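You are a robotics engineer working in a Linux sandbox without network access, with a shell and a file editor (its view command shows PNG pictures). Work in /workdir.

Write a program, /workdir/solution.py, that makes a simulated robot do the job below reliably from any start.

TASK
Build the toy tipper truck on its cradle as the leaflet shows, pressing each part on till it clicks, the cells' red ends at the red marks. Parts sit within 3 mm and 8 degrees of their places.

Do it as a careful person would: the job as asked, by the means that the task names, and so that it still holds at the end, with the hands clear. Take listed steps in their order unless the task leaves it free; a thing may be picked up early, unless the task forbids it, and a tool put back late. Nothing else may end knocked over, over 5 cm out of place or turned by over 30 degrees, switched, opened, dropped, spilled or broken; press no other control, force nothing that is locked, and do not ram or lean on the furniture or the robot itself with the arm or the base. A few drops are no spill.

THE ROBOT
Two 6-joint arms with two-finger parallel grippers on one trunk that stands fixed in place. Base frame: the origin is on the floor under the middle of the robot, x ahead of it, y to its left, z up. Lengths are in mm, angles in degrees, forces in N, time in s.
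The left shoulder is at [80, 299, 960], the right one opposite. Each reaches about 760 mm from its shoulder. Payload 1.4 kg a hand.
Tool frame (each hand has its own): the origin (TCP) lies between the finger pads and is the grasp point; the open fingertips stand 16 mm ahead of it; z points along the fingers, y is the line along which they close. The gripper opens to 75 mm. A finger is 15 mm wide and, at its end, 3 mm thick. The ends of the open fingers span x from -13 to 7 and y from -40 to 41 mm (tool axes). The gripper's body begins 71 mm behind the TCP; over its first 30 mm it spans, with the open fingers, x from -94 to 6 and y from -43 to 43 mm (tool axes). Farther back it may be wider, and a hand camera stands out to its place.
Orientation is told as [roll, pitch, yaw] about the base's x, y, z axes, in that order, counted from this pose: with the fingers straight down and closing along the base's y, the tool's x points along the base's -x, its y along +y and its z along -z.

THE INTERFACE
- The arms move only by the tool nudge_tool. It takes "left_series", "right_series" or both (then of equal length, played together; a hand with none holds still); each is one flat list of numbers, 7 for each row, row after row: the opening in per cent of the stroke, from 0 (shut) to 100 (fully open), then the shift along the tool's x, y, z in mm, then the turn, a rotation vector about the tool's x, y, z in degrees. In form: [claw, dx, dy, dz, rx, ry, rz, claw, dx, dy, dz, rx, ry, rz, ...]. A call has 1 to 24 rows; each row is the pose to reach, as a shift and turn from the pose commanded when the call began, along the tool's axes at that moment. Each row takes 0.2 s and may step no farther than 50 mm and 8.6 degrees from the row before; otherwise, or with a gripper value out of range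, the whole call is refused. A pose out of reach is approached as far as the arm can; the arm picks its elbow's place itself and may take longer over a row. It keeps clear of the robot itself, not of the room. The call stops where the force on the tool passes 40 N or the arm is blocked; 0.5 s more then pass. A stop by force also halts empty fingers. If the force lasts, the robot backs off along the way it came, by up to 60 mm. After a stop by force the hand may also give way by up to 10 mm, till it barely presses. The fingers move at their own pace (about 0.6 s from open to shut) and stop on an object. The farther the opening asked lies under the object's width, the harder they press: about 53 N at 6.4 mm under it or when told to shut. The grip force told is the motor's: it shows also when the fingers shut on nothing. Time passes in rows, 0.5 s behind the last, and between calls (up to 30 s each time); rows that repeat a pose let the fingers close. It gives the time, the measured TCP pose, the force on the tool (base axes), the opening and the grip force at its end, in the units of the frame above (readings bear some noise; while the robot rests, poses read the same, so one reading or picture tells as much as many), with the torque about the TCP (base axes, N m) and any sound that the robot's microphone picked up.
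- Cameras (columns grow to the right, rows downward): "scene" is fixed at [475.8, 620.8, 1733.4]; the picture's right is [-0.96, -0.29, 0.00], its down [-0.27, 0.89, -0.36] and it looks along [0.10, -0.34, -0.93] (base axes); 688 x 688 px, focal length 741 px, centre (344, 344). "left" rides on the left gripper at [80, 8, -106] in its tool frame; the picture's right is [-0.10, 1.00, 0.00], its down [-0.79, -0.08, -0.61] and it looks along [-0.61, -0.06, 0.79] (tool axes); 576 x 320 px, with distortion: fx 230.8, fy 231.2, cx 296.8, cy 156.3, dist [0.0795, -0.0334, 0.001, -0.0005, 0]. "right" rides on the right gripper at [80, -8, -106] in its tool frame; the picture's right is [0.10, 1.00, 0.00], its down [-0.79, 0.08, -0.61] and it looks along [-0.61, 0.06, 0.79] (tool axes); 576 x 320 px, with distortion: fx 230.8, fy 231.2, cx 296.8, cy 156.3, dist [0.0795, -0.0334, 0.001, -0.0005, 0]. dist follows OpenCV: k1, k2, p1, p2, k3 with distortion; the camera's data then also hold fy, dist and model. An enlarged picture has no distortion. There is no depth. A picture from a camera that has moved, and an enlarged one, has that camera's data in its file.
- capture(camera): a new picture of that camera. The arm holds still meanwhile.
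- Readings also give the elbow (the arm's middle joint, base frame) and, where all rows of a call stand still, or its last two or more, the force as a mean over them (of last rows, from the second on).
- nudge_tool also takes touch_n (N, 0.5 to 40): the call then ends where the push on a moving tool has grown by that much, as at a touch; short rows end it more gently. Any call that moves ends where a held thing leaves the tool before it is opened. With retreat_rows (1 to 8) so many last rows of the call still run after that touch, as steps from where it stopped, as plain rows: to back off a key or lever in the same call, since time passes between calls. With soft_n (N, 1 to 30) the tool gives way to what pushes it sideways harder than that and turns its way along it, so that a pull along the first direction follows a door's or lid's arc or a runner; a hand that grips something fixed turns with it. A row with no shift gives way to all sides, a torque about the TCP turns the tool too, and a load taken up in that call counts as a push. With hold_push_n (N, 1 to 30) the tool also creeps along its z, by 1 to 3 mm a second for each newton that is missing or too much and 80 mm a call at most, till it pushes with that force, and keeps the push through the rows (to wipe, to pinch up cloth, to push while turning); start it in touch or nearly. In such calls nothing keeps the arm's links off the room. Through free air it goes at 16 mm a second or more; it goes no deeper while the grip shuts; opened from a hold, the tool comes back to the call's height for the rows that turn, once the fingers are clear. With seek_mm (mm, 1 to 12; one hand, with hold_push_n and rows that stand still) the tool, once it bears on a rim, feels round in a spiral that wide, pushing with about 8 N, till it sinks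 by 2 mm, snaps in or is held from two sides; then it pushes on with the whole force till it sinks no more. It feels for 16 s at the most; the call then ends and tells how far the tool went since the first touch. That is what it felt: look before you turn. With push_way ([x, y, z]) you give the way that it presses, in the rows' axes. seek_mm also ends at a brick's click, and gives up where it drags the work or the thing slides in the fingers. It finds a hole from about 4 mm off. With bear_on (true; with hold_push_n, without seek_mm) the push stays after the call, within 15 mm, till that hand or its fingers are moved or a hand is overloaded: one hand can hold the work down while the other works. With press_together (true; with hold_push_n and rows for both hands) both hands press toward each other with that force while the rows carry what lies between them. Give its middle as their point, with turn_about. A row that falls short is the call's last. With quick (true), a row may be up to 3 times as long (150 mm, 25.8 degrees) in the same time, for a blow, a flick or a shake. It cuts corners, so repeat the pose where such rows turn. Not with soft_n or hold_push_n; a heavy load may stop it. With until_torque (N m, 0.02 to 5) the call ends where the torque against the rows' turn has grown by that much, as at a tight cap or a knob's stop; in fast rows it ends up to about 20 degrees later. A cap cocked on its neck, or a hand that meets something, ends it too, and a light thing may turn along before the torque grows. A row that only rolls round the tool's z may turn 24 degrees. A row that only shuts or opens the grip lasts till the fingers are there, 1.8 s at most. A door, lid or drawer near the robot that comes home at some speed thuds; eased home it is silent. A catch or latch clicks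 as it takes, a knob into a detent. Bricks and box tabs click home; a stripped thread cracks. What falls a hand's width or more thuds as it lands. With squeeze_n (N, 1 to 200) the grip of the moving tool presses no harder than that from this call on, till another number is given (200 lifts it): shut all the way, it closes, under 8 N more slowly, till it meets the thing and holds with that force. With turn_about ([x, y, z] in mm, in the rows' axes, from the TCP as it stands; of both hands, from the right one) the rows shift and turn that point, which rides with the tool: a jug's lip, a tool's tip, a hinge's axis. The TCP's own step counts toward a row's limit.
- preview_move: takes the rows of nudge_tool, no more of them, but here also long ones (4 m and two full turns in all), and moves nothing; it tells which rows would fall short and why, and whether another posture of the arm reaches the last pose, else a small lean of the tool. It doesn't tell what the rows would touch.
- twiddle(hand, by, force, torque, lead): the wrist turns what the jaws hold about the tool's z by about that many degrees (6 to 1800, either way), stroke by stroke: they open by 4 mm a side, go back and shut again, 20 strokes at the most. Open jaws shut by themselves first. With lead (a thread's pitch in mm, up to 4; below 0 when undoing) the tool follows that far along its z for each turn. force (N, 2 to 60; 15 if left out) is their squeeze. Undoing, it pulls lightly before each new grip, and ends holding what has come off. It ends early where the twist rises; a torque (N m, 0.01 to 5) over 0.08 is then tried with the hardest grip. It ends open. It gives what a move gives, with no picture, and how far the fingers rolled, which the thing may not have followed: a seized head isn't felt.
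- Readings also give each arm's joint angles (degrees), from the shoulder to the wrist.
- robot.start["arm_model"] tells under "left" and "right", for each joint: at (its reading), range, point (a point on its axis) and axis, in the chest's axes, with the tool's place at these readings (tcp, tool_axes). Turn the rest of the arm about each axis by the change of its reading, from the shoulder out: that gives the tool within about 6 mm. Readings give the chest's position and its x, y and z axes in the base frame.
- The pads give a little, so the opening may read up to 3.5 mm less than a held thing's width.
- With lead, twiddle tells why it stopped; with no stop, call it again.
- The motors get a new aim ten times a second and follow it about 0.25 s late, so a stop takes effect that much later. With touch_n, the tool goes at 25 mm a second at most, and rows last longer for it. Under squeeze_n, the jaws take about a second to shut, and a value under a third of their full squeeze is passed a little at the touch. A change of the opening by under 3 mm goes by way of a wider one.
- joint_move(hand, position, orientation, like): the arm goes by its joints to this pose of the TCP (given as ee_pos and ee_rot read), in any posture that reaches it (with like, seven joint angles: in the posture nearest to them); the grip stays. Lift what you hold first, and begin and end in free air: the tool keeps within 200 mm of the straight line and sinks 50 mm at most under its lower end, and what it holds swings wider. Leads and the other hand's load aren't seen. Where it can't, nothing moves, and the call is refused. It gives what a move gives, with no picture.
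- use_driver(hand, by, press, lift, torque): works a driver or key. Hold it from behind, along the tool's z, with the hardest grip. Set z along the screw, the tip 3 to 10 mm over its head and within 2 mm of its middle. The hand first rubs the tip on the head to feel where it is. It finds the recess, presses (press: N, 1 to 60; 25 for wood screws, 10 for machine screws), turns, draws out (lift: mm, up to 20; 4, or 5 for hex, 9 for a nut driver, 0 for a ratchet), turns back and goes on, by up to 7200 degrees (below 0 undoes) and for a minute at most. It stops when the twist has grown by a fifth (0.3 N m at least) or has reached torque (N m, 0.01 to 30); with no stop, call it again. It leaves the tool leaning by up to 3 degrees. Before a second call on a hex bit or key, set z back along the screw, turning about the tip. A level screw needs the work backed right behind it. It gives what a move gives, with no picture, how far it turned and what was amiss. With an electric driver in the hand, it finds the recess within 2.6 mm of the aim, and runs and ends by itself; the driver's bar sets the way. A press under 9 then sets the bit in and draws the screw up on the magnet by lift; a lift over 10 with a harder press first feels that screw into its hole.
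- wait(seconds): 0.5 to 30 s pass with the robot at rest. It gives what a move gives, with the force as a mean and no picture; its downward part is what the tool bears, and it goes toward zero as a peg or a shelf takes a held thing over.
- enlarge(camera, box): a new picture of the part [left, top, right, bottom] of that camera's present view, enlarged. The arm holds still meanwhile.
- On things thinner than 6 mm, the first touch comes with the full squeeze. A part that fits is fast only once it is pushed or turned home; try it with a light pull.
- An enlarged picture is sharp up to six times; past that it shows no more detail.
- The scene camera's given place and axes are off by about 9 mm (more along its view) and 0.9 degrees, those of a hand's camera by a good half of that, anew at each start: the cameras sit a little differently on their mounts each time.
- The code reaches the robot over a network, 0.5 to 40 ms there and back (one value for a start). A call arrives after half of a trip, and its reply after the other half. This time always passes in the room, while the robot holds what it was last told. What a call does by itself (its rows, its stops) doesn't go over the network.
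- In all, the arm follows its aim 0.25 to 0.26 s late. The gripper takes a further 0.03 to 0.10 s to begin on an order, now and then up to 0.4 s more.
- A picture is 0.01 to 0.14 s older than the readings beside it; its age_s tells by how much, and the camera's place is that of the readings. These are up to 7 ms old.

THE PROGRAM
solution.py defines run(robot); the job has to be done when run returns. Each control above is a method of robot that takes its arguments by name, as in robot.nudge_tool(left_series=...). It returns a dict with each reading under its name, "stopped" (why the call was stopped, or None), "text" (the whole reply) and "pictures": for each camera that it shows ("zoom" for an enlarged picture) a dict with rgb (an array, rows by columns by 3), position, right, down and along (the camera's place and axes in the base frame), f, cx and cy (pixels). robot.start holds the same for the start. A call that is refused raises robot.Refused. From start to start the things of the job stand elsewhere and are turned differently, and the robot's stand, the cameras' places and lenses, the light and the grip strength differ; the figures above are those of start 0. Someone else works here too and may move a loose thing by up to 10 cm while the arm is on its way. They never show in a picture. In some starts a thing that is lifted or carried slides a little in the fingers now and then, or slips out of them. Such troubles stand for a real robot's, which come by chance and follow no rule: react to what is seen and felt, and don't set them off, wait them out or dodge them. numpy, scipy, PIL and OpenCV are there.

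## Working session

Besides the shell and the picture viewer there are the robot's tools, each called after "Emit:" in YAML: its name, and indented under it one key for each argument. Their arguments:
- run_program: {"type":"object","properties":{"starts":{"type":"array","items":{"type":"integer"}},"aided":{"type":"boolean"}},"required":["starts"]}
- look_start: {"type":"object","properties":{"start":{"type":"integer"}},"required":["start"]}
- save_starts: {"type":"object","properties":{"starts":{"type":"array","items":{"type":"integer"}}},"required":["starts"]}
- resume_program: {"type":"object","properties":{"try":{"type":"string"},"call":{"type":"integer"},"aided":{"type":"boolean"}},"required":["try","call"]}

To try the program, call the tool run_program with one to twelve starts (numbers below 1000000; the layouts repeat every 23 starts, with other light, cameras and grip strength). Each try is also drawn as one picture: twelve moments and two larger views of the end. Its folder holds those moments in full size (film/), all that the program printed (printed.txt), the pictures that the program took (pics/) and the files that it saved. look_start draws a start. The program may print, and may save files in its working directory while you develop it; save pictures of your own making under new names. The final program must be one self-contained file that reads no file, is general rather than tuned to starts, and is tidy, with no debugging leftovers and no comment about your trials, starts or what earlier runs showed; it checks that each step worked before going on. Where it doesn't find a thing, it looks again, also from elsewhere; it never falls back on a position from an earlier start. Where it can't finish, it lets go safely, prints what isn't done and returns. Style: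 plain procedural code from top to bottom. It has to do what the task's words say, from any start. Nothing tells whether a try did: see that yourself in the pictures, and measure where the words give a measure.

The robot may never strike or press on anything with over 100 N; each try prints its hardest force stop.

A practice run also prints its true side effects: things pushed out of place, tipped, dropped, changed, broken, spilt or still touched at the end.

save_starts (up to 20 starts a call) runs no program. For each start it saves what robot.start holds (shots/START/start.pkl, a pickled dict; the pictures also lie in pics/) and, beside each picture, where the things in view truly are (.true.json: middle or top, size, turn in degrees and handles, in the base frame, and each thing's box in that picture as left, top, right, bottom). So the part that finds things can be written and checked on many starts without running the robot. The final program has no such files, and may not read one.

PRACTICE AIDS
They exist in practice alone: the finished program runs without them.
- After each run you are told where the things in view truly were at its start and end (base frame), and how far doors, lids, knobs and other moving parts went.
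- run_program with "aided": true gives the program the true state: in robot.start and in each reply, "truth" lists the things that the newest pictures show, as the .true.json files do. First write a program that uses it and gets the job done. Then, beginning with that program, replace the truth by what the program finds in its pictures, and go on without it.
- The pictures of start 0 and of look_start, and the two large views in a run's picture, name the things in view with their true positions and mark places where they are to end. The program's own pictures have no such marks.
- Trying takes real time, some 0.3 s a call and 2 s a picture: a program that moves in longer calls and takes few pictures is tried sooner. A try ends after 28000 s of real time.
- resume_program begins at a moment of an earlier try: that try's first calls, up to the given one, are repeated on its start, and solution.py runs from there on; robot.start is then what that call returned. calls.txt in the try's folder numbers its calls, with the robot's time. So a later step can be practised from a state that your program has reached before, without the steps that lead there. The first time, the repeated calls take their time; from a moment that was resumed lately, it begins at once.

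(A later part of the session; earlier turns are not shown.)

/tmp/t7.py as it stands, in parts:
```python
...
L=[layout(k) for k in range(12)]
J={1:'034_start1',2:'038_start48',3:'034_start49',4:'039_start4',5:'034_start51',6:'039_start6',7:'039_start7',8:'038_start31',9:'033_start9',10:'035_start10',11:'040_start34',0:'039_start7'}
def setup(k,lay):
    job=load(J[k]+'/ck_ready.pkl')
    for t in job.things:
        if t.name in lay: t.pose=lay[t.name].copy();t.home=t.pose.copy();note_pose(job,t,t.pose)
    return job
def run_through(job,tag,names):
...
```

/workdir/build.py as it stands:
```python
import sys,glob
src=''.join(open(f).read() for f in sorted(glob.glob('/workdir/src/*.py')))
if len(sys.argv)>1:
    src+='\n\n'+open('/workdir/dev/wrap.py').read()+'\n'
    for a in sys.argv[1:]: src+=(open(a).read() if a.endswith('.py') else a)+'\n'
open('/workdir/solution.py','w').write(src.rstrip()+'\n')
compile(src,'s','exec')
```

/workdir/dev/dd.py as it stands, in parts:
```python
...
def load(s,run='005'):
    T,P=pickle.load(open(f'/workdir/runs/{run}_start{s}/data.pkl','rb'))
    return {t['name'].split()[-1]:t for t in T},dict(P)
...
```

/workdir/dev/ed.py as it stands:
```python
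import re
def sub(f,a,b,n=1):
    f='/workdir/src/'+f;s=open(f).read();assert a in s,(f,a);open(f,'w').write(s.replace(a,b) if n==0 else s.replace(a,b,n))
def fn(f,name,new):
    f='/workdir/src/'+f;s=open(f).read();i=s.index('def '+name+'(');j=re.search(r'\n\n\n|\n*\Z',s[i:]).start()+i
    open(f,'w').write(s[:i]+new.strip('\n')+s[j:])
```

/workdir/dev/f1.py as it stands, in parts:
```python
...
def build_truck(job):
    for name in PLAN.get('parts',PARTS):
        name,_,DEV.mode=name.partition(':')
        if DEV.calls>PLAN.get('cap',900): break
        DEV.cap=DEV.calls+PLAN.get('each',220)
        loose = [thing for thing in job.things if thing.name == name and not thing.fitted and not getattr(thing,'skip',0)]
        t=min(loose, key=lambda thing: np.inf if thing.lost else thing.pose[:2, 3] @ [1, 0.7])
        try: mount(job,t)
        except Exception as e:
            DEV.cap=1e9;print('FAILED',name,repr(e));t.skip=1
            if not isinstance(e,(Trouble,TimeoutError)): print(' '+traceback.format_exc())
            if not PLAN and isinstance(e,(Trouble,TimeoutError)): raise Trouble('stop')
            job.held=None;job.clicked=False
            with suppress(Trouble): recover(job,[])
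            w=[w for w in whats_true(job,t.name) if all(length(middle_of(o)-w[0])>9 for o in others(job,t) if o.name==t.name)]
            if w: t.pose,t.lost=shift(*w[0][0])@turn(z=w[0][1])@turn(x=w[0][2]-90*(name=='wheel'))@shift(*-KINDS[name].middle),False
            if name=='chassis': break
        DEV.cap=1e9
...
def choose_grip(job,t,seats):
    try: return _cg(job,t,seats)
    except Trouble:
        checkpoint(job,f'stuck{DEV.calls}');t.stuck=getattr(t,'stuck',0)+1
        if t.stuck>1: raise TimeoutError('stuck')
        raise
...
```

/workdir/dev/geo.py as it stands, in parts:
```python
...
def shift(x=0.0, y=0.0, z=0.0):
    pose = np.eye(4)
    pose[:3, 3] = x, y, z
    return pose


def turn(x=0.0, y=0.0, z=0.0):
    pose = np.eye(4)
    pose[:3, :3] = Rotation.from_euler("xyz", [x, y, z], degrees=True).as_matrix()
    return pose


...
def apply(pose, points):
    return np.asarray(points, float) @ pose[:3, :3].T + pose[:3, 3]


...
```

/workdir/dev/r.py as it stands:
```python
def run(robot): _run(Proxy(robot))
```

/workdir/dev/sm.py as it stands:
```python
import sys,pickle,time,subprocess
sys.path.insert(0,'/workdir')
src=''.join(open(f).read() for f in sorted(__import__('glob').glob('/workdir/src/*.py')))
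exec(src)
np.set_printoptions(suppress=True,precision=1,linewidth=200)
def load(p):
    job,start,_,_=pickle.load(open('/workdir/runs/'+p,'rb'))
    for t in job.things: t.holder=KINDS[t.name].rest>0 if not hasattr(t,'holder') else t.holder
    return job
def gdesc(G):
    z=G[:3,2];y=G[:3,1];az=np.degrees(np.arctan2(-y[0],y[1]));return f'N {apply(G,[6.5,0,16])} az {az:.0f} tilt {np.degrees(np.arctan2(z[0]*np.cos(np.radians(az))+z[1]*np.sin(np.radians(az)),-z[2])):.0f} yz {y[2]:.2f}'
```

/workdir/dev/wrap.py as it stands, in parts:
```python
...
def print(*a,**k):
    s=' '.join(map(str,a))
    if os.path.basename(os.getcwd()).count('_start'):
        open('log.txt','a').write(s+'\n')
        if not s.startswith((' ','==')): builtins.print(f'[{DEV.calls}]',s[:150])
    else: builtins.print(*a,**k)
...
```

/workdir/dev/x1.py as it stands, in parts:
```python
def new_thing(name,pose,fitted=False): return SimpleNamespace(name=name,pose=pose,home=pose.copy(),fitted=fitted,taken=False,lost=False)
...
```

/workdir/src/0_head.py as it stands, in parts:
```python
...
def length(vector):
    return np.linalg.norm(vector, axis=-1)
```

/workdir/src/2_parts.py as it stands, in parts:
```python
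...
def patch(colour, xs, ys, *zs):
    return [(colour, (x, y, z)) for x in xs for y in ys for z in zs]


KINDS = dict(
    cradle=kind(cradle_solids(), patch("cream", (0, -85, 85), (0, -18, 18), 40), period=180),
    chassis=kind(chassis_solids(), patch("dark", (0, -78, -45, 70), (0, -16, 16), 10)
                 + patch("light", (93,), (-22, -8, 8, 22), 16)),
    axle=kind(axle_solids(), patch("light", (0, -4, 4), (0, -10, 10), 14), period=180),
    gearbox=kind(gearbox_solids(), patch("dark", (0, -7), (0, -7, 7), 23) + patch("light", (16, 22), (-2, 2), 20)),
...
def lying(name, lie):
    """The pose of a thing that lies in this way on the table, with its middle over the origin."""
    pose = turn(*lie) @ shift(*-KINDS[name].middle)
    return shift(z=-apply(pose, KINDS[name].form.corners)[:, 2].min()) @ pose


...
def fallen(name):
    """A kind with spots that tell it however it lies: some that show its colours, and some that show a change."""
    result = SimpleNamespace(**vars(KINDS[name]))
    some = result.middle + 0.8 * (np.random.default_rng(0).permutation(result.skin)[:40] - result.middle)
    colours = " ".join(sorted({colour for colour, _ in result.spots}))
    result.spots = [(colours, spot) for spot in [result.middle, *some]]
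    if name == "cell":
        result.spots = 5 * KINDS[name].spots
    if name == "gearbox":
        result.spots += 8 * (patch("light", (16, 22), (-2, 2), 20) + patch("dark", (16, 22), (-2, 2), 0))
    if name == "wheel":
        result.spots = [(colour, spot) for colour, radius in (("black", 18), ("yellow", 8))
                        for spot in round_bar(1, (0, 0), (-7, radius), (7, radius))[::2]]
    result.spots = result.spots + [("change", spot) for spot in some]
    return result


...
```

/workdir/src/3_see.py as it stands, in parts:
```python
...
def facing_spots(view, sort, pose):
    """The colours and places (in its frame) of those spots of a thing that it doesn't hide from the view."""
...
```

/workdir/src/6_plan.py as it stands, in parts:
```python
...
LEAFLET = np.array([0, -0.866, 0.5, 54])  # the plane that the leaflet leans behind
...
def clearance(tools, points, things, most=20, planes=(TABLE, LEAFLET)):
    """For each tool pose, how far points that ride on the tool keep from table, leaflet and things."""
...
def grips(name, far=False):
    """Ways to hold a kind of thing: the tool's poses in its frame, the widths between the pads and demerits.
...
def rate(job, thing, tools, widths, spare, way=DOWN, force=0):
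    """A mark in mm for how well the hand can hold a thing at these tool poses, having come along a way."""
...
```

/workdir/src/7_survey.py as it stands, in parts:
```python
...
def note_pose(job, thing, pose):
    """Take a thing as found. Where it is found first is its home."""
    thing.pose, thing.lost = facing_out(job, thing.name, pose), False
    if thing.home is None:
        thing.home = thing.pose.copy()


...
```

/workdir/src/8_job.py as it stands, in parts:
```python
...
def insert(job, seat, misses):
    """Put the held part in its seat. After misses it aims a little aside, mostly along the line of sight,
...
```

```bash
cd /workdir; cat > /tmp/t8.py <<'E'
import sys
exec(open('/tmp/t7.py').read().split("if __name__")[0])
R=dict(chassis=(-30,20,-105,-75,-6,12),gearbox=(-85,-25,-218,-175,65,105),axle=(22,95,-215,-158,68,105),cover=(-215,-130,-200,-132,-26,26),cab=(-210,-132,-88,-56,-13,10),beacon=(-315,-190,-130,-56,0,0),bed=(-260,-192,3,28,-12,14))
rng=np.random.default_rng(int(sys.argv[1]));moved=int(sys.argv[2])
def free(n,p,lay,g):
    obs=[new_thing(m,q) for m,q in lay.items() if m!=n]+[new_thing('cradle',np.eye(4))]+[new_thing('holder',shift(x,y)) for x,y in((172,-161),(172,-123),(188,-41),(268,-41),(188,19),(268,19))]
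    return clearance(p[None],KINDS[n].skin,obs,30,[LEAFLET])[0]>g and apply(p,KINDS[n].skin)[:,1].min()>-240
t0=time.time();i=0
while time.time()-t0<int(sys.argv[3]):
    lay={}
    for n in R:
        for _ in range(200):
            r=R[n];p=shift(rng.uniform(*r[:2]),rng.uniform(*r[2:4]))@turn(z=rng.uniform(*r[4:]))
            if free(n,p,lay,14 if n!='bed' else 5): break
        lay[n]=p
    names=tuple(R)
    if moved:
        n=list(R)[rng.integers(7)];names=(n,)
        for _ in range(200):
            a=rng.uniform(0,360);p=shift(*rng.uniform(30,100)*turn(z=a)[:3,0])@lay[n]@turn(z=rng.uniform(-25,25))
            if free(n,p,lay,12) and length(p[:2,3]-[295,-470])<745: break
        lay[n]=p
    i+=1;run_through(setup(rng.integers(12),lay),i,names)
E
(OMP_NUM_THREADS=1 python3 /tmp/t8.py 1 0 150 > /tmp/o1 & OMP_NUM_THREADS=1 python3 /tmp/t8.py 2 1 150 > /tmp/o2; wait); for f in o1 o2; do wc -l /tmp/$f; grep '<<<\|TROUBLE\|spare [68] ' /tmp/$f | sort -s -k2,2 | cut -c1-150 | head -50; done
```

```text
553 /tmp/o1
13 beacon  [-293.  -94.] h145 w16 stage  N [-3. -0.  6.] az 0 tilt 54 yz 0.00 e30 cl 0.3 spare 6 0s <<<
18 beacon  [-289.  -88.] h148 w16 stage  N [-0. -0.  8.] az -23 tilt 59 yz 0.48 e28 cl -0.0 spare 6 0s <<<
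26 beacon [-297.7  -74.5] TROUBLE the hand can't get at the beacon
27 beacon  [-285.  -71.] h147 w16 stage  N [-0. -0.  8.] az -23 tilt 61 yz 0.48 e19 cl -3.7 spare 6 1s <<<
42 beacon  [-306.  -92.] h146 w16 stage  N [ 0. -0.  8.] az -23 tilt 58 yz 0.48 e36 cl 0.8 spare 6 0s
43 beacon [-312.5 -110.1] TROUBLE the hand can't get at the beacon
48 beacon  [-273.  -58.] h142 w16 stage  N [-0.   0.   7.5] az -19 tilt 57 yz 0.41 e40 cl 1.4 spare 6 0s
49 beacon  [-297.  -71.] h147 w16 stage  N [-3. -0.  6.] az -0 tilt 55 yz 0.00 e29 cl -0.0 spare 6 0s <<<
51 beacon  [-284. -120.] h150 w16 stage  N [-3. -0.  6.] az -0 tilt 55 yz 0.00 e34 cl 1.5 spare 6 0s
57 beacon  [-309.  -65.] h146 w16 stage  N [0.  0.  7.5] az -19 tilt 58 yz 0.41 e36 cl 1.4 spare 6 0s
72 beacon  [-310.  -93.] h148 w16 stage  N [-3.  0.  6.] az 0 tilt 54 yz 0.00 e27 cl 0.2 spare 6 0s <<<
15 cab     [-188.  -65.] h-8 w52 stage  N [16.  0. 30.] az 180 tilt 58 yz 0.00 e80 cl 0.0 spare 6 1s <<<
55 cab     [-197.  -57.] h0 w52 stage  N [ 4.  0. 30.] az 180 tilt 46 yz 0.00 e38 cl 0.6 spare 6 1s
41 chassis [-25. -79.] h5 w54 direct N [50.  0.  8.] az 180 tilt 34 yz 0.00 e88 cl 1.7 spare 8 0s
51 cover   [-206. -134.] h-5 w54 stage  N [6. 0. 9.] az 180 tilt 38 yz 0.00 e32 cl 1.0 spare 6 1s
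442 /tmp/o2
30 beacon  [-302.  -47.] h145 w16 stage  N [ 0. -0.  8.] az -23 tilt 58 yz 0.48 e29 cl 0.3 spare 6 0s <<<
33 beacon  [-318.  -66.] h147 w16 stage  N [ 0. -0.  8.] az -23 tilt 59 yz 0.48 e20 cl -1.4 spare 6 1s <<<
47 beacon  [-329. -107.] h150 w16 stage  N [-0.  0.  8.] az -23 tilt 58 yz 0.48 e36 cl 0.8 spare 6 0s
61 beacon  [-280.  -60.] h145 w16 stage  N [-3. -0.  6.] az 0 tilt 54 yz 0.00 e37 cl 1.4 spare 6 0s
73 beacon  [-295.  -54.] h146 w16 stage  N [ 0.  -0.   7.5] az -19 tilt 58 yz 0.41 e34 cl 0.9 spare 6 0s
75 beacon  [-346.  -92.] h149 w16 stage  N [0. 0. 8.] az -23 tilt 60 yz 0.48 e27 cl 0.8 spare 6 0s <<<
91 beacon  [-306.  -57.] h146 w16 stage  N [-0.  0.  8.] az -23 tilt 58 yz 0.48 e26 cl 0.8 spare 6 0s <<<
134 beacon  [-297.  -47.] h145 w16 stage  N [0. 0. 8.] az -23 tilt 57 yz 0.48 e32 cl 0.8 spare 6 0s
146 beacon [-377.5 -154.4] TROUBLE the hand can't get at the beacon
177 beacon  [-297.  -67.] h146 w16 stage  N [-3. -0.  6.] az 0 tilt 55 yz 0.00 e27 cl -0.1 spare 6 0s <<<
179 beacon  [-324.  -76.] h148 w16 stage  N [-0. -0.  8.] az -23 tilt 59 yz 0.48 e33 cl 0.5 spare 6 0s
209 beacon  [-246.  -44.] h143 w16 stage  N [-0.  0.  8.] az -23 tilt 58 yz 0.48 e35 cl 0.8 spare 6 0s
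241 beacon  [-353. -144.] h153 w16 stage  N [ 0. -0.  8.] az -23 tilt 58 yz 0.48 e36 cl 0.8 spare 6 0s
265 beacon  [-299.  -59.] h146 w16 stage  N [-0. -0.  8.] az -23 tilt 56 yz 0.48 e35 cl 0.8 spare 6 0s
266 beacon  [-330. -122.] h151 w16 stage  N [-3.  0.  6.] az 0 tilt 54 yz 0.00 e27 cl 0.6 spare 6 0s <<<
272 beacon  [-299. -134.] h152 w16 stage  N [-3. -0.  6.] az -0 tilt 56 yz 0.00 e28 cl 0.1 spare 6 0s <<<
303 beacon  [-316.  -76.] h147 w16 stage  N [-3. -0.  6.] az -0 tilt 56 yz 0.00 e29 cl 0.5 spare 6 0s <<<
304 beacon  [-354. -173.] h156 w16 stage  N [-3.  0.  6.] az 0 tilt 54 yz 0.00 e29 cl 0.6 spare 6 0s <<<
393 beacon  [-323.  -98.] h148 w16 stage  N [-3.  0.  6.] az -0 tilt 56 yz 0.00 e30 cl 0.8 spare 6 0s
405 beacon [-347.3 -125. ] TROUBLE the hand can't get at the beacon
414 beacon [-362.6 -129.7] TROUBLE the hand can't get at the beacon
102 cab     [-214.  -76.] h14 w47 stage  N [-0.  -6.7 14.8] az 90 tilt 54 yz 0.00 e20 cl 9.0 spare 16 1s <<<
112 cab     [-223.  -60.] h8 w47 stage  N [0.  0.2 9.8] az 90 tilt 54 yz 0.00 e29 cl 9.0 spare 16 1s <<<
188 cab     [-209.  -74.] h13 w47 stage  N [ 0.  -6.7 14.8] az 90 tilt 54 yz 0.00 e23 cl 9.0 spare 16 0s <<<
370 cab [-233.2  -70. ] TROUBLE the hand can't get at the cab
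201 chassis [ 22.7 -26.9] TROUBLE the hand can't get at the chassis
50 cover   [-226. -103.] h19 w54 stage  N [6. 0. 9.] az 180 tilt 54 yz 0.00 e29 cl -0.2 spare 6 1s <<<
403 cover   [-284. -143.] h18 w58 stage  N [ 0.  -6.7 13.8] az 90 tilt 54 yz 0.00 e28 cl 9.0 spare 16 1s <<<
```

```bash
cd /workdir; cat > /tmp/t9.py <<'E'
import sys
exec(open('/tmp/t7.py').read().split("if __name__")[0])
poses,widths,dem=grips('beacon',True)
for k in range(1,12):
    r=J[k]
    cks=[c for c in ('ck_bed1','ck_cab1','ck_wheel4','ck_ready') if glob.glob(f'/workdir/runs/{r}/{c}.pkl')]
    out=[]
    for c in {cks[0],'ck_ready'}:
        job=load(f'{r}/{c}.pkl');job.things=[t for t in job.things if t.name=='cradle']
        row=[]
        for d in range(680,761,4):
            t=new_thing('beacon');p=shift(295,-470)@turn(z=147)@shift(d)@turn(z=-147);note_pose(job,t,p)
            m=rate(job,t,t.pose@poses,widths,8).max();row.append((d,m))
        out.append((c,[max([d for d,m in row if m>th],default=0) for th in (0.5,-2,-5)],job.errors[[1,2,3,6,7,8]]))
    print(k,round(length(L[k]['beacon'][:2,3]-[295,-470])),out)
E
python3 /tmp/t9.py
```

```text
1 710 [('ck_ready', [736, 744, 744], array([  1.5,  -2.9,   3.7, -21.2,  15.7,  11.7])), ('ck_bed1', [740, 748, 748], array([  1.4,  -0.4,   1.8, -24.8,  19. ,  22.7]))]
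2 642 [('ck_ready', [728, 736, 740], array([ 0.1,  1.5, -1. ,  6.6, -6. , 22.4])), ('ck_bed1', [728, 736, 740], array([ 0.3,  0.5, -0.2,  4. , -9.1, 18.8]))]
3 666 [('ck_ready', [724, 736, 740], array([ 0.7,  0.9, -0.3, -6. ,  0.3, -0.5]))]
4 630 [('ck_ready', [692, 700, 704], array([  2.5,  -2.5,  -6. ,  27.7, -46. ,  20.3]))]
5 700 [('ck_ready', [728, 736, 740], array([ 0.6,  1. , -0. , 11. ,  7.3, 13.2]))]
6 703 [('ck_ready', [712, 720, 724], array([ 0.8,  0.1, -3.8, 26.8,  6. , 17. ])), ('ck_bed1', [712, 720, 724], array([ 1.7, -0.9, -4. , 23.7,  3. , 19.1]))]
7 697 [('ck_ready', [724, 732, 740], array([ 0.7,  1. , -0.6, 13.5, -5.2, -1. ])), ('ck_bed1', [728, 732, 740], array([ 0.8, -0.1, -0.3, 16.2, -9.3, -6.2]))]
8 672 [('ck_ready', [740, 748, 748], array([ -0.3,   2.1,   1.2,   6.9,  24.2, -23.3])), ('ck_bed1', [740, 748, 752], array([  0.3,   0.6,   2.5,   3.4,  20. , -26.4]))]
9 688 [('ck_ready', [732, 740, 744], array([  1.2,  -0. ,   0.3,  -6.7,   3.8, -15.2])), ('ck_bed1', [732, 740, 744], array([  1.4,  -0.3,   0.7,  -8.3,   5.1, -13.9]))]
10 689 [('ck_ready', [724, 732, 736], array([ 1.2,  0.1, -0.7,  5. , -3. , -3.7])), ('ck_bed1', [724, 732, 736], array([ 0.8,  0. , -0.8,  3.6, -4.6, -7.2]))]
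11 712 [('ck_ready', [740, 748, 752], array([-0.1,  1.7,  1.5, -9.9, 14.4, -7.7]))]
```

```bash
cd /workdir; cat > /tmp/t10.py <<'E'
exec(open('/workdir/dev/sm.py').read())
import collections
S=fallen('gearbox')
for eye in ((100,-200,900),(90,0,120),(-90,0,120),(0,100,100)):
  for lie in ((0,0),(0,180),(0,-90)):
    v=SimpleNamespace(pose=shift(*eye));c,s=facing_spots(v,S,lying('gearbox',lie));print(eye,lie,dict(collections.Counter(c.tolist())))
E
python3 /tmp/t10.py
```

```text
(100, -200, 900) (0, 0) {'dark light': 14, 'light': 32, 'change': 14}
(100, -200, 900) (0, 180) {'dark light': 15, 'dark': 32, 'change': 15}
(100, -200, 900) (0, -90) {'dark light': 8, 'dark': 32, 'change': 8}
(90, 0, 120) (0, 0) {'dark light': 14, 'light': 32, 'change': 14}
(90, 0, 120) (0, 180) {'dark light': 12, 'dark': 32, 'change': 12}
(90, 0, 120) (0, -90) {'dark light': 20, 'dark': 32, 'change': 20}
(-90, 0, 120) (0, 0) {'dark light': 12, 'light': 32, 'change': 12}
(-90, 0, 120) (0, 180) {'dark light': 15, 'dark': 32, 'change': 15}
(-90, 0, 120) (0, -90) {'dark light': 14, 'light': 32, 'change': 14}
(0, 100, 100) (0, 0) {'dark light': 16, 'light': 32, 'dark': 16, 'change': 16}
(0, 100, 100) (0, 180) {'dark light': 18, 'dark': 32, 'change': 18}
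(0, 100, 100) (0, -90) {'dark light': 9, 'light': 16, 'dark': 16, 'change': 9}
```

```bash
cd /workdir; python3 - <<'E'
import sys
sys.path.insert(0,'/workdir/dev')
from ed import *
sub('2_parts.py','8 * (patch("light", (16, 22), (-2, 2), 20) + patch("dark", (16, 22), (-2, 2), 0))','5 * (patch("light", (16, 22), (-2, 2), 20) + patch("dark", (16, 22), (-2, 2), 1.4))')
E
sed -i "s/PLAN.get('each',220)/PLAN.get('each',380)/; s/PLAN.get('cap',900)/PLAN.get('cap',1400)/; s/if t.stuck>1/if t.stuck>3/" dev/f1.py
python3 /tmp/t10.py | head -3
python3 build.py dev/x3.py dev/plans.py dev/f1.py dev/r.py; rm -rf /tmp/src_041; cp -r src /tmp/src_041
```

```text
(100, -200, 900) (0, 0) {'dark light': 14, 'light': 20, 'change': 14}
(100, -200, 900) (0, 180) {'dark light': 15, 'dark': 20, 'change': 15}
(100, -200, 900) (0, -90) {'dark light': 8, 'dark': 10, 'change': 8}
```

Emit:
run_program:
  starts: [12,13,14,15]

```text
start 12: the program ran to its end; ended at 943 s after 641 calls; force stops 0; side effects: none; picture: runs/041_start12/film.png
truly, at the start (base frame, mm): truck chassis middle [532.0, 230.0, 765.0], turned -132.0 degrees; drive gearbox middle [531.0, 347.0, 759.0], turned -30.0 degrees; front axle middle [452.0, 269.0, 755.0], turned -29.0 degrees; truck wheel middle [439.0, 73.0, 776.0], turned -135.0 degrees; truck wheel middle [382.0, 17.0, 776.0], turned -135.0 degrees; truck wheel middle [482.0, 30.0, 776.0], turned -135.0 degrees; truck wheel middle [425.0, -26.0, 776.0], turned -135.0 degrees; pen cell middle [365.0, 169.0, 761.0], turned -135.0 degrees; pen cell middle [393.0, 142.0, 761.0], turned -135.0 degrees; battery cover middle [679.0, 435.0, 758.0], turned -141.0 degrees; truck cab middle [636.0, 318.0, 776.0], turned -141.0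 degrees; roof beacon middle [727.0, 398.0, 756.0], turned -127.0 degrees; tipper bed middle [770.0, 316.0, 769.0], turned -130.0 degrees
truly, at the end (base frame, mm): truck chassis middle [598.0, 175.0, 805.0], turned -136.0 degrees; drive gearbox middle [637.0, 212.0, 803.0], turned -135.0 degrees; front axle middle [558.0, 135.0, 798.0], turned 45.0 degrees; truck wheel middle [532.0, 161.0, 798.0], turned -135.0 degrees; truck wheel middle [619.0, 247.0, 798.0], turned -135.0 degrees; truck wheel middle [671.0, 194.0, 798.0], turned -135.0 degrees; truck wheel middle [584.0, 109.0, 798.0], turned -135.0 degrees; pen cell middle [585.0, 177.0, 805.0], turned -136.0 degrees; pen cell middle [601.0, 162.0, 804.0], turned 45.0 degrees; battery cover middle [593.0, 170.0, 805.0], turned -136.0 degrees; truck cab middle [554.0, 131.0, 834.0], turned -135.0 degrees; roof beacon middle [557.0, 134.0, 865.0], turned -145.0 degrees; tipper bed middle [622.0, 198.0, 837.0], turned -135.0 degrees
[641] The truck is built.

start 13: the program ran to its end; ended at 1065 s after 670 calls; force stops 0; side effects: none; picture: runs/041_start13/film.png
truly, at the start (base frame, mm): truck chassis middle [541.0, 227.0, 765.0], turned -130.0 degrees; drive gearbox middle [507.0, 332.0, 759.0], turned -62.0 degrees; front axle middle [443.0, 271.0, 755.0], turned -31.0 degrees; truck wheel middle [439.0, 73.0, 776.0], turned -135.0 degrees; truck wheel middle [382.0, 17.0, 776.0], turned -135.0 degrees; truck wheel middle [482.0, 30.0, 776.0], turned -135.0 degrees; truck wheel middle [425.0, -26.0, 776.0], turned -135.0 degrees; pen cell middle [365.0, 169.0, 761.0], turned -135.0 degrees; pen cell middle [393.0, 142.0, 761.0], turned -135.0 degrees; battery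 cover middle [626.0, 433.0, 758.0], turned -147.0 degrees; truck cab middle [672.0, 345.0, 776.0], turned -140.0 degrees; roof beacon middle [708.0, 480.0, 756.0], turned -113.0 degrees; tipper bed middle [792.0, 322.0, 769.0], turned -131.0 degrees
truly, at the end (base frame, mm): truck chassis middle [600.0, 175.0, 805.0], turned -135.0 degrees; drive gearbox middle [637.0, 212.0, 803.0], turned -135.0 degrees; front axle middle [559.0, 134.0, 798.0], turned 45.0 degrees; truck wheel middle [439.0, 73.0, 776.0], turned -135.0 degrees; truck wheel middle [382.0, 17.0, 776.0], turned -135.0 degrees; truck wheel middle [482.0, 30.0, 776.0], turned -135.0 degrees; truck wheel middle [425.0, -26.0, 776.0], turned -135.0 degrees; pen cell middle [587.0, 177.0, 804.0], turned -135.0 degrees; pen cell middle [602.0, 162.0, 804.0], turned 46.0 degrees; battery cover middle [443.0, 269.0, 758.0], turned 16.0 degrees; truck cab middle [672.0, 345.0, 776.0], turned -140.0 degrees; roof beacon middle [708.0, 480.0, 756.0], turned -113.0 degrees; tipper bed middle [792.0, 322.0, 769.0], turned -131.0 degrees
[48] chassis: the chassis isn't where it was
[289] cover: the fingers didn't close on the cover
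[312] cover: the fingers didn't close on the cover
[654] FAILED cover TimeoutError('cap')
[654] stop
[671] Not fitted: cover, wheel, wheel, wheel, wheel, cab, bed, beacon

start 14: the program ran to its end; ended at 60 s after 46 calls; force stops 0; side effects: none; picture: runs/041_start14/film.png
truly, at the start (base frame, mm): truck chassis middle [541.0, -219.0, 765.0], turned 175.0 degrees; drive gearbox middle [576.0, -101.0, 759.0], turned -104.0 degrees; front axle middle [481.0, -110.0, 755.0], turned -80.0 degrees; truck wheel middle [362.0, -259.0, 776.0], turned 180.0 degrees; truck wheel middle [282.0, -259.0, 776.0], turned 180.0 degrees; truck wheel middle [362.0, -319.0, 776.0], turned 180.0 degrees; truck wheel middle [282.0, -319.0, 776.0], turned 180.0 degrees; pen cell middle [378.0, -139.0, 761.0], turned 180.0 degrees; pen cell middle [378.0, -177.0, 761.0], turned 180.0 degrees; battery cover middle [699.0, -120.0, 758.0], turned -170.0 degrees; truck cab middle [705.0, -230.0, 776.0], turned -174.0 degrees; roof beacon middle [772.0, -175.0, 756.0], turned 168.0 degrees; tipper bed middle [752.0, -322.0, 769.0], turned 180.0 degrees; truck leaflet middle [560.0, -476.0, 881.0], turned -180.0 degrees; toy motor middle [385.0, -625.0, 792.0], turned -80.0 degrees; toy motor middle [389.0, -628.0, 775.0], turned -39.0 degrees
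truly, at the end (base frame, mm): truck chassis middle [541.0, -219.0, 765.0], turned 175.0 degrees; drive gearbox middle [576.0, -101.0, 759.0], turned -104.0 degrees; front axle middle [481.0, -110.0, 755.0], turned -80.0 degrees; truck wheel middle [362.0, -259.0, 776.0], turned 180.0 degrees; truck wheel middle [282.0, -259.0, 776.0], turned 180.0 degrees; truck wheel middle [362.0, -319.0, 776.0], turned 180.0 degrees; truck wheel middle [282.0, -319.0, 776.0], turned 180.0 degrees; pen cell middle [378.0, -139.0, 761.0], turned 180.0 degrees; pen cell middle [378.0, -177.0, 761.0], turned 180.0 degrees; battery cover middle [699.0, -120.0, 758.0], turned -170.0 degrees; truck cab middle [705.0, -230.0, 776.0], turned -174.0 degrees; roof beacon middle [772.0, -175.0, 756.0], turned 168.0 degrees; tipper bed middle [752.0, -322.0, 769.0], turned 180.0 degrees; truck leaflet middle [560.0, -476.0, 881.0], turned -180.0 degrees
[24] the hand can't reach there
[27] the hand can't reach there
[30] the hand can't reach there
[33] the hand can't reach there
[34] stopped in row 5 (left hand): the arm was blocked; the commanded pose is now the measured one
[38] stopped in row 2 (left hand): the arm was blocked; the commanded pose is now the measured one
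[42] stopped in row 2 (left hand): the arm was blocked (forearm on something outside); the commanded pose is now the measured one
[46] stopped in row 2 (left hand): the arm was blocked; the commanded pose is now the measured one
[46] Not fitted: chassis, axle, gearbox, cell, cell, cover, wheel, wheel, wheel, wheel, cab, bed, beacon

start 15: the program ran to its end; ended at 1230 s after 790 calls; force stops 0; side effects: tk beacon on the floor; picture: runs/041_start15/film.png
truly, at the start (base frame, mm): truck chassis middle [537.0, 235.0, 765.0], turned -137.0 degrees; drive gearbox middle [507.0, 323.0, 759.0], turned -30.0 degrees; front axle middle [444.0, 251.0, 755.0], turned -69.0 degrees; truck wheel middle [439.0, 73.0, 776.0], turned -135.0 degrees; truck wheel middle [382.0, 17.0, 776.0], turned -135.0 degrees; truck wheel middle [482.0, 30.0, 776.0], turned -135.0 degrees; truck wheel middle [425.0, -26.0, 776.0], turned -135.0 degrees; pen cell middle [365.0, 169.0, 761.0], turned -135.0 degrees; pen cell middle [393.0, 142.0, 761.0], turned -135.0 degrees; battery cover middle [619.0, 419.0, 758.0], turned -112.0 degrees; truck cab middle [690.0, 345.0, 776.0], turned -153.0 degrees; roof beacon middle [758.0, 406.0, 756.0], turned -120.0 degrees; tipper bed middle [791.0, 331.0, 769.0], turned -131.0 degrees
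truly, at the end (base frame, mm): truck chassis middle [599.0, 175.0, 805.0], turned -135.0 degrees; drive gearbox middle [637.0, 212.0, 803.0], turned -135.0 degrees; front axle middle [558.0, 135.0, 798.0], turned 45.0 degrees; truck wheel middle [532.0, 161.0, 798.0], turned -135.0 degrees; truck wheel middle [618.0, 246.0, 798.0], turned -135.0 degrees; truck wheel middle [671.0, 194.0, 798.0], turned -135.0 degrees; truck wheel middle [584.0, 108.0, 798.0], turned -135.0 degrees; pen cell middle [586.0, 177.0, 804.0], turned -135.0 degrees; pen cell middle [601.0, 162.0, 804.0], turned 45.0 degrees; battery cover middle [593.0, 169.0, 805.0], turned -136.0 degrees; truck cab middle [554.0, 131.0, 834.0], turned -135.0 degrees; roof beacon middle [37.0, 663.0, 8.0], turned 91.0 degrees; tipper bed middle [622.0, 198.0, 837.0], turned -135.0 degrees
[234] cell: the cell left the fingers
[636] bed: the bed isn't where it was
[707] bed: the bed isn't where it was
[766] beacon: the beacon isn't where it was
[787] FAILED beacon Trouble("the beacon can't be found")
[787] stop
[790] Not fitted: beacon
```

Emit:
save_starts:
  starts: [12,13,14,15,16,17,18,19,20,21,22,37,60]

```text
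shots/12: start.pkl, pics/000_scene.true.json, pics/000_right.true.json, pics/000_left.true.json
shots/13: start.pkl, pics/000_scene.true.json, pics/000_right.true.json, pics/000_left.true.json
shots/14: start.pkl, pics/000_scene.true.json, pics/000_right.true.json, pics/000_left.true.json
shots/15: start.pkl, pics/000_scene.true.json, pics/000_right.true.json, pics/000_left.true.json
shots/16: start.pkl, pics/000_scene.true.json, pics/000_right.true.json, pics/000_left.true.json
shots/17: start.pkl, pics/000_scene.true.json, pics/000_right.true.json, pics/000_left.true.json
shots/18: start.pkl, pics/000_scene.true.json, pics/000_right.true.json, pics/000_left.true.json
shots/19: start.pkl, pics/000_scene.true.json, pics/000_right.true.json, pics/000_left.true.json
shots/20: start.pkl, pics/000_scene.true.json, pics/000_right.true.json, pics/000_left.true.json
shots/21: start.pkl, pics/000_scene.true.json, pics/000_right.true.json, pics/000_left.true.json
shots/22: start.pkl, pics/000_scene.true.json, pics/000_right.true.json, pics/000_left.true.json
shots/37: start.pkl, pics/000_scene.true.json, pics/000_right.true.json, pics/000_left.true.json
shots/60: start.pkl, pics/000_scene.true.json, pics/000_right.true.json, pics/000_left.true.json
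```

View /workdir/runs/041_start14/film.png

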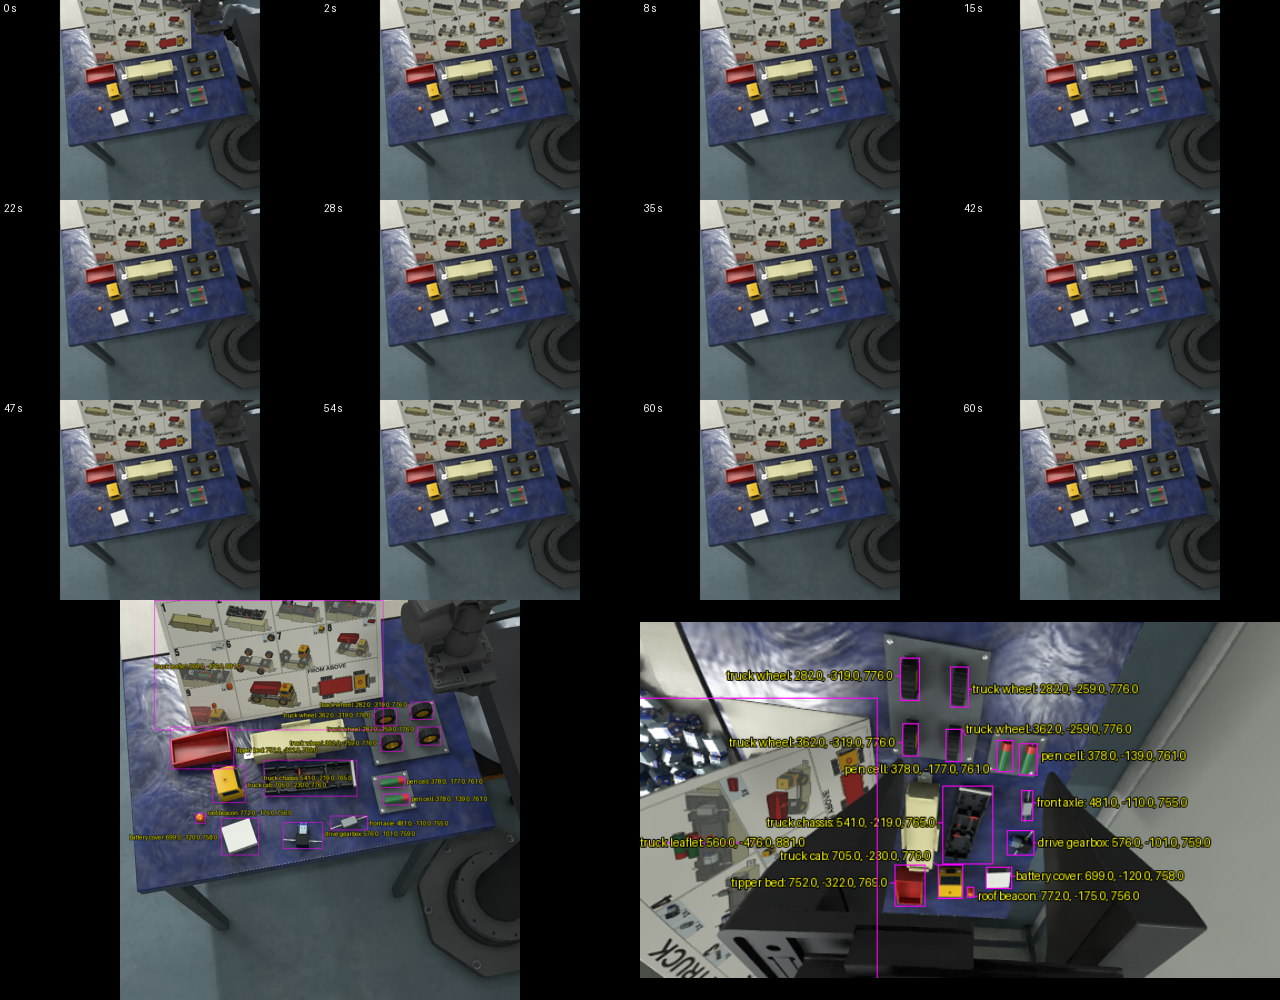

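```bash
cd /workdir; python3 - <<'E'
import json,glob,pickle,numpy as np
for k in list(range(0,23))+[37,60]:
    T={}
    for f in glob.glob(f'shots/{k}/pics/*.true.json'):
        d=json.load(open(f));d=d['things'] if isinstance(d,dict) else d
        for t in d: T.setdefault(t['name'].split()[-1],set()).add((*[round(x) for x in t.get('centre',t.get('middle'))[:2]],round(t['yaw'])))
    s=pickle.load(open(f'shots/{k}/start.pkl','rb'))
    print(k,'wheel',min(T['wheel']),*[(n,*T.get(n,[None])) for n in('bed','beacon','cab')],'scene',np.round(s['pictures']['scene']['position']),'L',np.round(s['left_ee_pos']),'R',np.round(s['right_ee_pos']))
s=pickle.load(open('shots/14/start.pkl','rb'));print(s['arm_model']);print({k:v for k,v in s.items() if k.startswith(('left','right','chest'))})
E
```

```text
0 wheel (382, 17, -135) ('bed', (786, 354, -135)) ('beacon', (770, 439, -136)) ('cab', (681, 368, -128)) scene [ 476.  621. 1733.] L [ 272.  286. 1027.] R [272. -18. 983.]
1 wheel (382, 17, -135) ('bed', (755, 322, -133)) ('beacon', (760, 420, -170)) ('cab', (684, 372, -135)) scene [ 554.  599. 1718.] L [331. 365. 982.] R [272. -22. 982.]
2 wheel (382, 17, -135) ('bed', (781, 325, -135)) ('beacon', (686, 442, -161)) ('cab', (683, 355, -133)) scene [ 304.  477. 1852.] L [ 302.  256. 1007.] R [ 304. -386.  980.]
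3 wheel (382, 17, -135) ('bed', (773, 337, -137)) ('beacon', (718, 400, -116)) ('cab', (662, 348, -130)) scene [ 512.  608. 1727.] L [289. 270. 981.] R [271. -19. 982.]
4 wheel (382, 17, -135) ('bed', (751, 303, -145)) ('beacon', (687, 364, -105)) ('cab', (638, 331, -133)) scene [ 415.  470. 1783.] L [317. 352. 984.] R [269. -43. 982.]
5 wheel (382, 17, -135) ('bed', (760, 298, -134)) ('beacon', (748, 430, -171)) ('cab', (675, 333, -147)) scene [ 485.  596. 1693.] L [279. 277. 981.] R [272.   3. 983.]
6 wheel (382, 17, -135) ('bed', (786, 348, -139)) ('beacon', (745, 457, -105)) ('cab', (684, 371, -135)) scene [ 666. 1042. 1911.] L [333. 313. 982.] R [ 305. -384.  978.]
7 wheel (382, 17, -135) ('bed', (745, 309, -134)) ('beacon', (740, 452, -157)) ('cab', (692, 377, -142)) scene [ 440.  462. 1747.] L [ 281.  279. 1029.] R [272. -19. 982.]
8 wheel (382, 17, -135) ('bed', (781, 346, -137)) ('beacon', (722, 418, -144)) ('cab', (694, 369, -133)) scene [ 434.  542. 1836.] L [313. 296. 982.] R [ 305. -384.  978.]
9 wheel (382, 17, -135) ('bed', (793, 332, -122)) ('beacon', (728, 463, -125)) ('cab', (689, 367, -136)) scene [ 378.  486. 1797.] L [282. 312. 982.] R [272. -31. 982.]
10 wheel (382, 17, -135) ('bed', (759, 314, -141)) ('beacon', (738, 422, -107)) ('cab', (674, 365, -138)) scene [ 644.  941. 1420.] L [ 322.  351. 1018.] R [273.   3. 982.]
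11 wheel (382, 17, -135) ('bed', (763, 314, -132)) ('beacon', (758, 440, -139)) ('cab', (686, 348, -127)) scene [ 599.  735. 1699.] L [313. 313. 982.] R [ 304. -388.  980.]
12 wheel (382, 17, -135) ('bed', (770, 316, -130)) ('beacon', (727, 398, -127)) ('cab', (636, 318, -141)) scene [ 420.  546. 1736.] L [262. 293. 981.] R [273. -24. 982.]
13 wheel (382, 17, -135) ('bed', (792, 322, -131)) ('beacon', (708, 480, -113)) ('cab', (672, 345, -140)) scene [ 443.  618. 1738.] L [341. 339. 982.] R [271. -16. 983.]
14 wheel (282, -319, 180) ('bed', (752, -322, 180)) ('beacon', (772, -175, 168)) ('cab', (705, -230, -174)) scene [ 596.  228. 1806.] L [312. 359. 980.] R [ 302. -326.  982.]
15 wheel (382, 17, -135) ('bed', (791, 331, -131)) ('beacon', (758, 406, -120)) ('cab', (690, 345, -153)) scene [ 505.  955. 1496.] L [ 310.  244. 1026.] R [ 304. -387.  978.]
16 wheel (382, 17, -135) ('bed', (780, 333, -136)) ('beacon', (723, 422, -117)) ('cab', (679, 365, -129)) scene [ 516.  593. 1736.] L [284. 277. 982.] R [270. -26. 982.]
17 wheel (382, 17, -135) ('bed', (779, 342, -133)) ('beacon', (743, 400, -120)) ('cab', (672, 361, -131)) scene [ 409.  969. 1493.] L [304. 292. 982.] R [ 306. -383.  979.]
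18 wheel (382, 17, -135) ('bed', (753, 312, -131)) ('beacon', (718, 430, -125)) ('cab', (683, 359, -136)) scene [ 453.  574. 1733.] L [ 281.  279. 1033.] R [271. -43. 982.]
19 wheel (382, 17, -135) ('bed', (742, 299, -135)) ('beacon', (750, 463, -145)) ('cab', (658, 347, -144)) scene [ 404.  459. 1760.] L [260. 295. 980.] R [270. -35. 983.]
20 wheel (382, 17, -135) ('bed', (768, 317, -122)) ('beacon', (587, 407, -108)) ('cab', (692, 366, -130)) scene [ 437.  528. 1744.] L [273. 287. 981.] R [268. -46. 982.]
21 wheel (382, 17, -135) ('bed', (786, 312, -139)) ('beacon', (678, 438, -120)) ('cab', (694, 377, -145)) scene [ 314.  410. 1883.] L [ 285.  274. 1022.] R [ 304. -388.  980.]
22 wheel (382, 17, -135) ('bed', (795, 380, -135)) ('beacon', (737, 310, -161)) ('cab', (669, 340, -131)) scene [ 483.  530. 1774.] L [ 273.  284. 1010.] R [271. -29. 983.]
37 wheel (282, -319, 180) ('bed', (752, -322, 180)) ('beacon', (773, -174, 168)) ('cab', (705, -230, -174)) scene [1089.    0. 1537.] L [272.  -0. 984.] R [ 263. -294.  981.]
60 wheel (282, -319, 180) ('bed', (752, -322, 180)) ('beacon', (772, -175, 168)) ('cab', (705, -230, -174)) scene [ 745.   74. 1711.] L [272.   3. 984.] R [ 284. -272.  982.]
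{'left': {'at': [-11.01, 6.98, 0.0, 97.17, 76.31, 90.44, -10.83], 'range': [[-148.0, 173.0], [-88.0, 118.0], [0.0, 0.0], [2.0, 175.0], [-88.0, 88.0], [2.0, 178.0], [-118.0, 118.0]], 'point': [[60.0, 300.0, -40.9], [79.6, 303.8, 0.0], [79.6, 303.8, 0.0], [111.1, 309.9, 262.0], [358.7, 358.1, 260.3], [396.9, 365.6, 186.0], [357.8, 358.2, 151.0]], 'axis': [[0.0, 0.0, -1.0], [-0.191, 0.9816, 0.0], [0.0, 0.0, 0.0], [-0.191, 0.9816, 0.0], [-0.191, 0.9816, 0.0], [0.9816, 0.191, -0.0081], [0.0094, -0.006, 0.9999]], 'slides': [False, False, False, False, False, False, False], 'tcp': [312.6, 358.9, 20.5], 'tool_axes': [[-1.0, -0.0032, 0.0094], [-0.0031, 1.0, 0.0061], [-0.0094, 0.006, -0.9999]]}, 'right': {'at': [-5.35, 3.09, 0.0, 101.05, 75.82, 89.69, -5.89], 'range': [[-148.0, 173.0], [-88.0, 118.0], [0.0, 0.0], [2.0, 175.0], [-88.0, 88.0], [2.0, 178.0], [-118.0, 118.0]], 'point': [[60.0, -300.0, -40.9], [79.9, -301.8, 0.0], [79.9, -301.8, 0.0], [94.1, -303.2, 263.6], [345.2, -326.7, 261.9], [384.6, -330.4, 188.0], [345.3, -326.5, 152.6]], 'axis': [[0.0, 0.0, 1.0], [0.0933, 0.9956, 0.0], [0.0, 0.0, 0.0], [0.0933, 0.9956, 0.0], [0.0933, 0.9956, 0.0], [-0.9956, 0.0933, -0.0006], [0.0011, 0.0053, -1.0]], 'slides': [False, False, False, False, False, False, False], 'tcp': [301.5, -326.3, 21.6], 'tool_axes': [[-1.0, -0.0094, -0.0012], [-0.0094, 0.9999, 0.0053], [0.0011, 0.0053, -1.0]]}}
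{'left_ee_pos': [312.4, 358.9, 980.4], 'left_ee_rot': [0.3, 0.5, 0.2], 'left_wrist_force': [-0.3, 0.5, -0.3], 'left_wrist_torque': [0.01, -0.01, 0.02], 'left_width': 74.9, 'left_grip_force': 0.2, 'left_joint angles': [-11.0, 7.0, 0.0, 97.2, 76.3, 90.4, -10.8], 'left_elbow': [110.7, 311.4, 1221.1], 'right_ee_pos': [301.5, -326.4, 981.7], 'right_ee_rot': [0.3, -0.1, 0.5], 'right_wrist_force': [0.4, 0.5, 0.1], 'right_wrist_torque': [0.03, 0.02, 0.01], 'right_width': 75.1, 'right_grip_force': 0.1, 'right_joint angles': [-5.4, 3.1, 0.0, 101.0, 75.8, 89.7, -5.9], 'right_elbow': [96.6, -304.8, 1225.5], 'chest position': [-0.0, 0.0, 960.2], 'chest axes': [[1.0, -0.0002, 0.0], [0.0002, 1.0, 0.0], [0.0, 0.0, 1.0]]}
```

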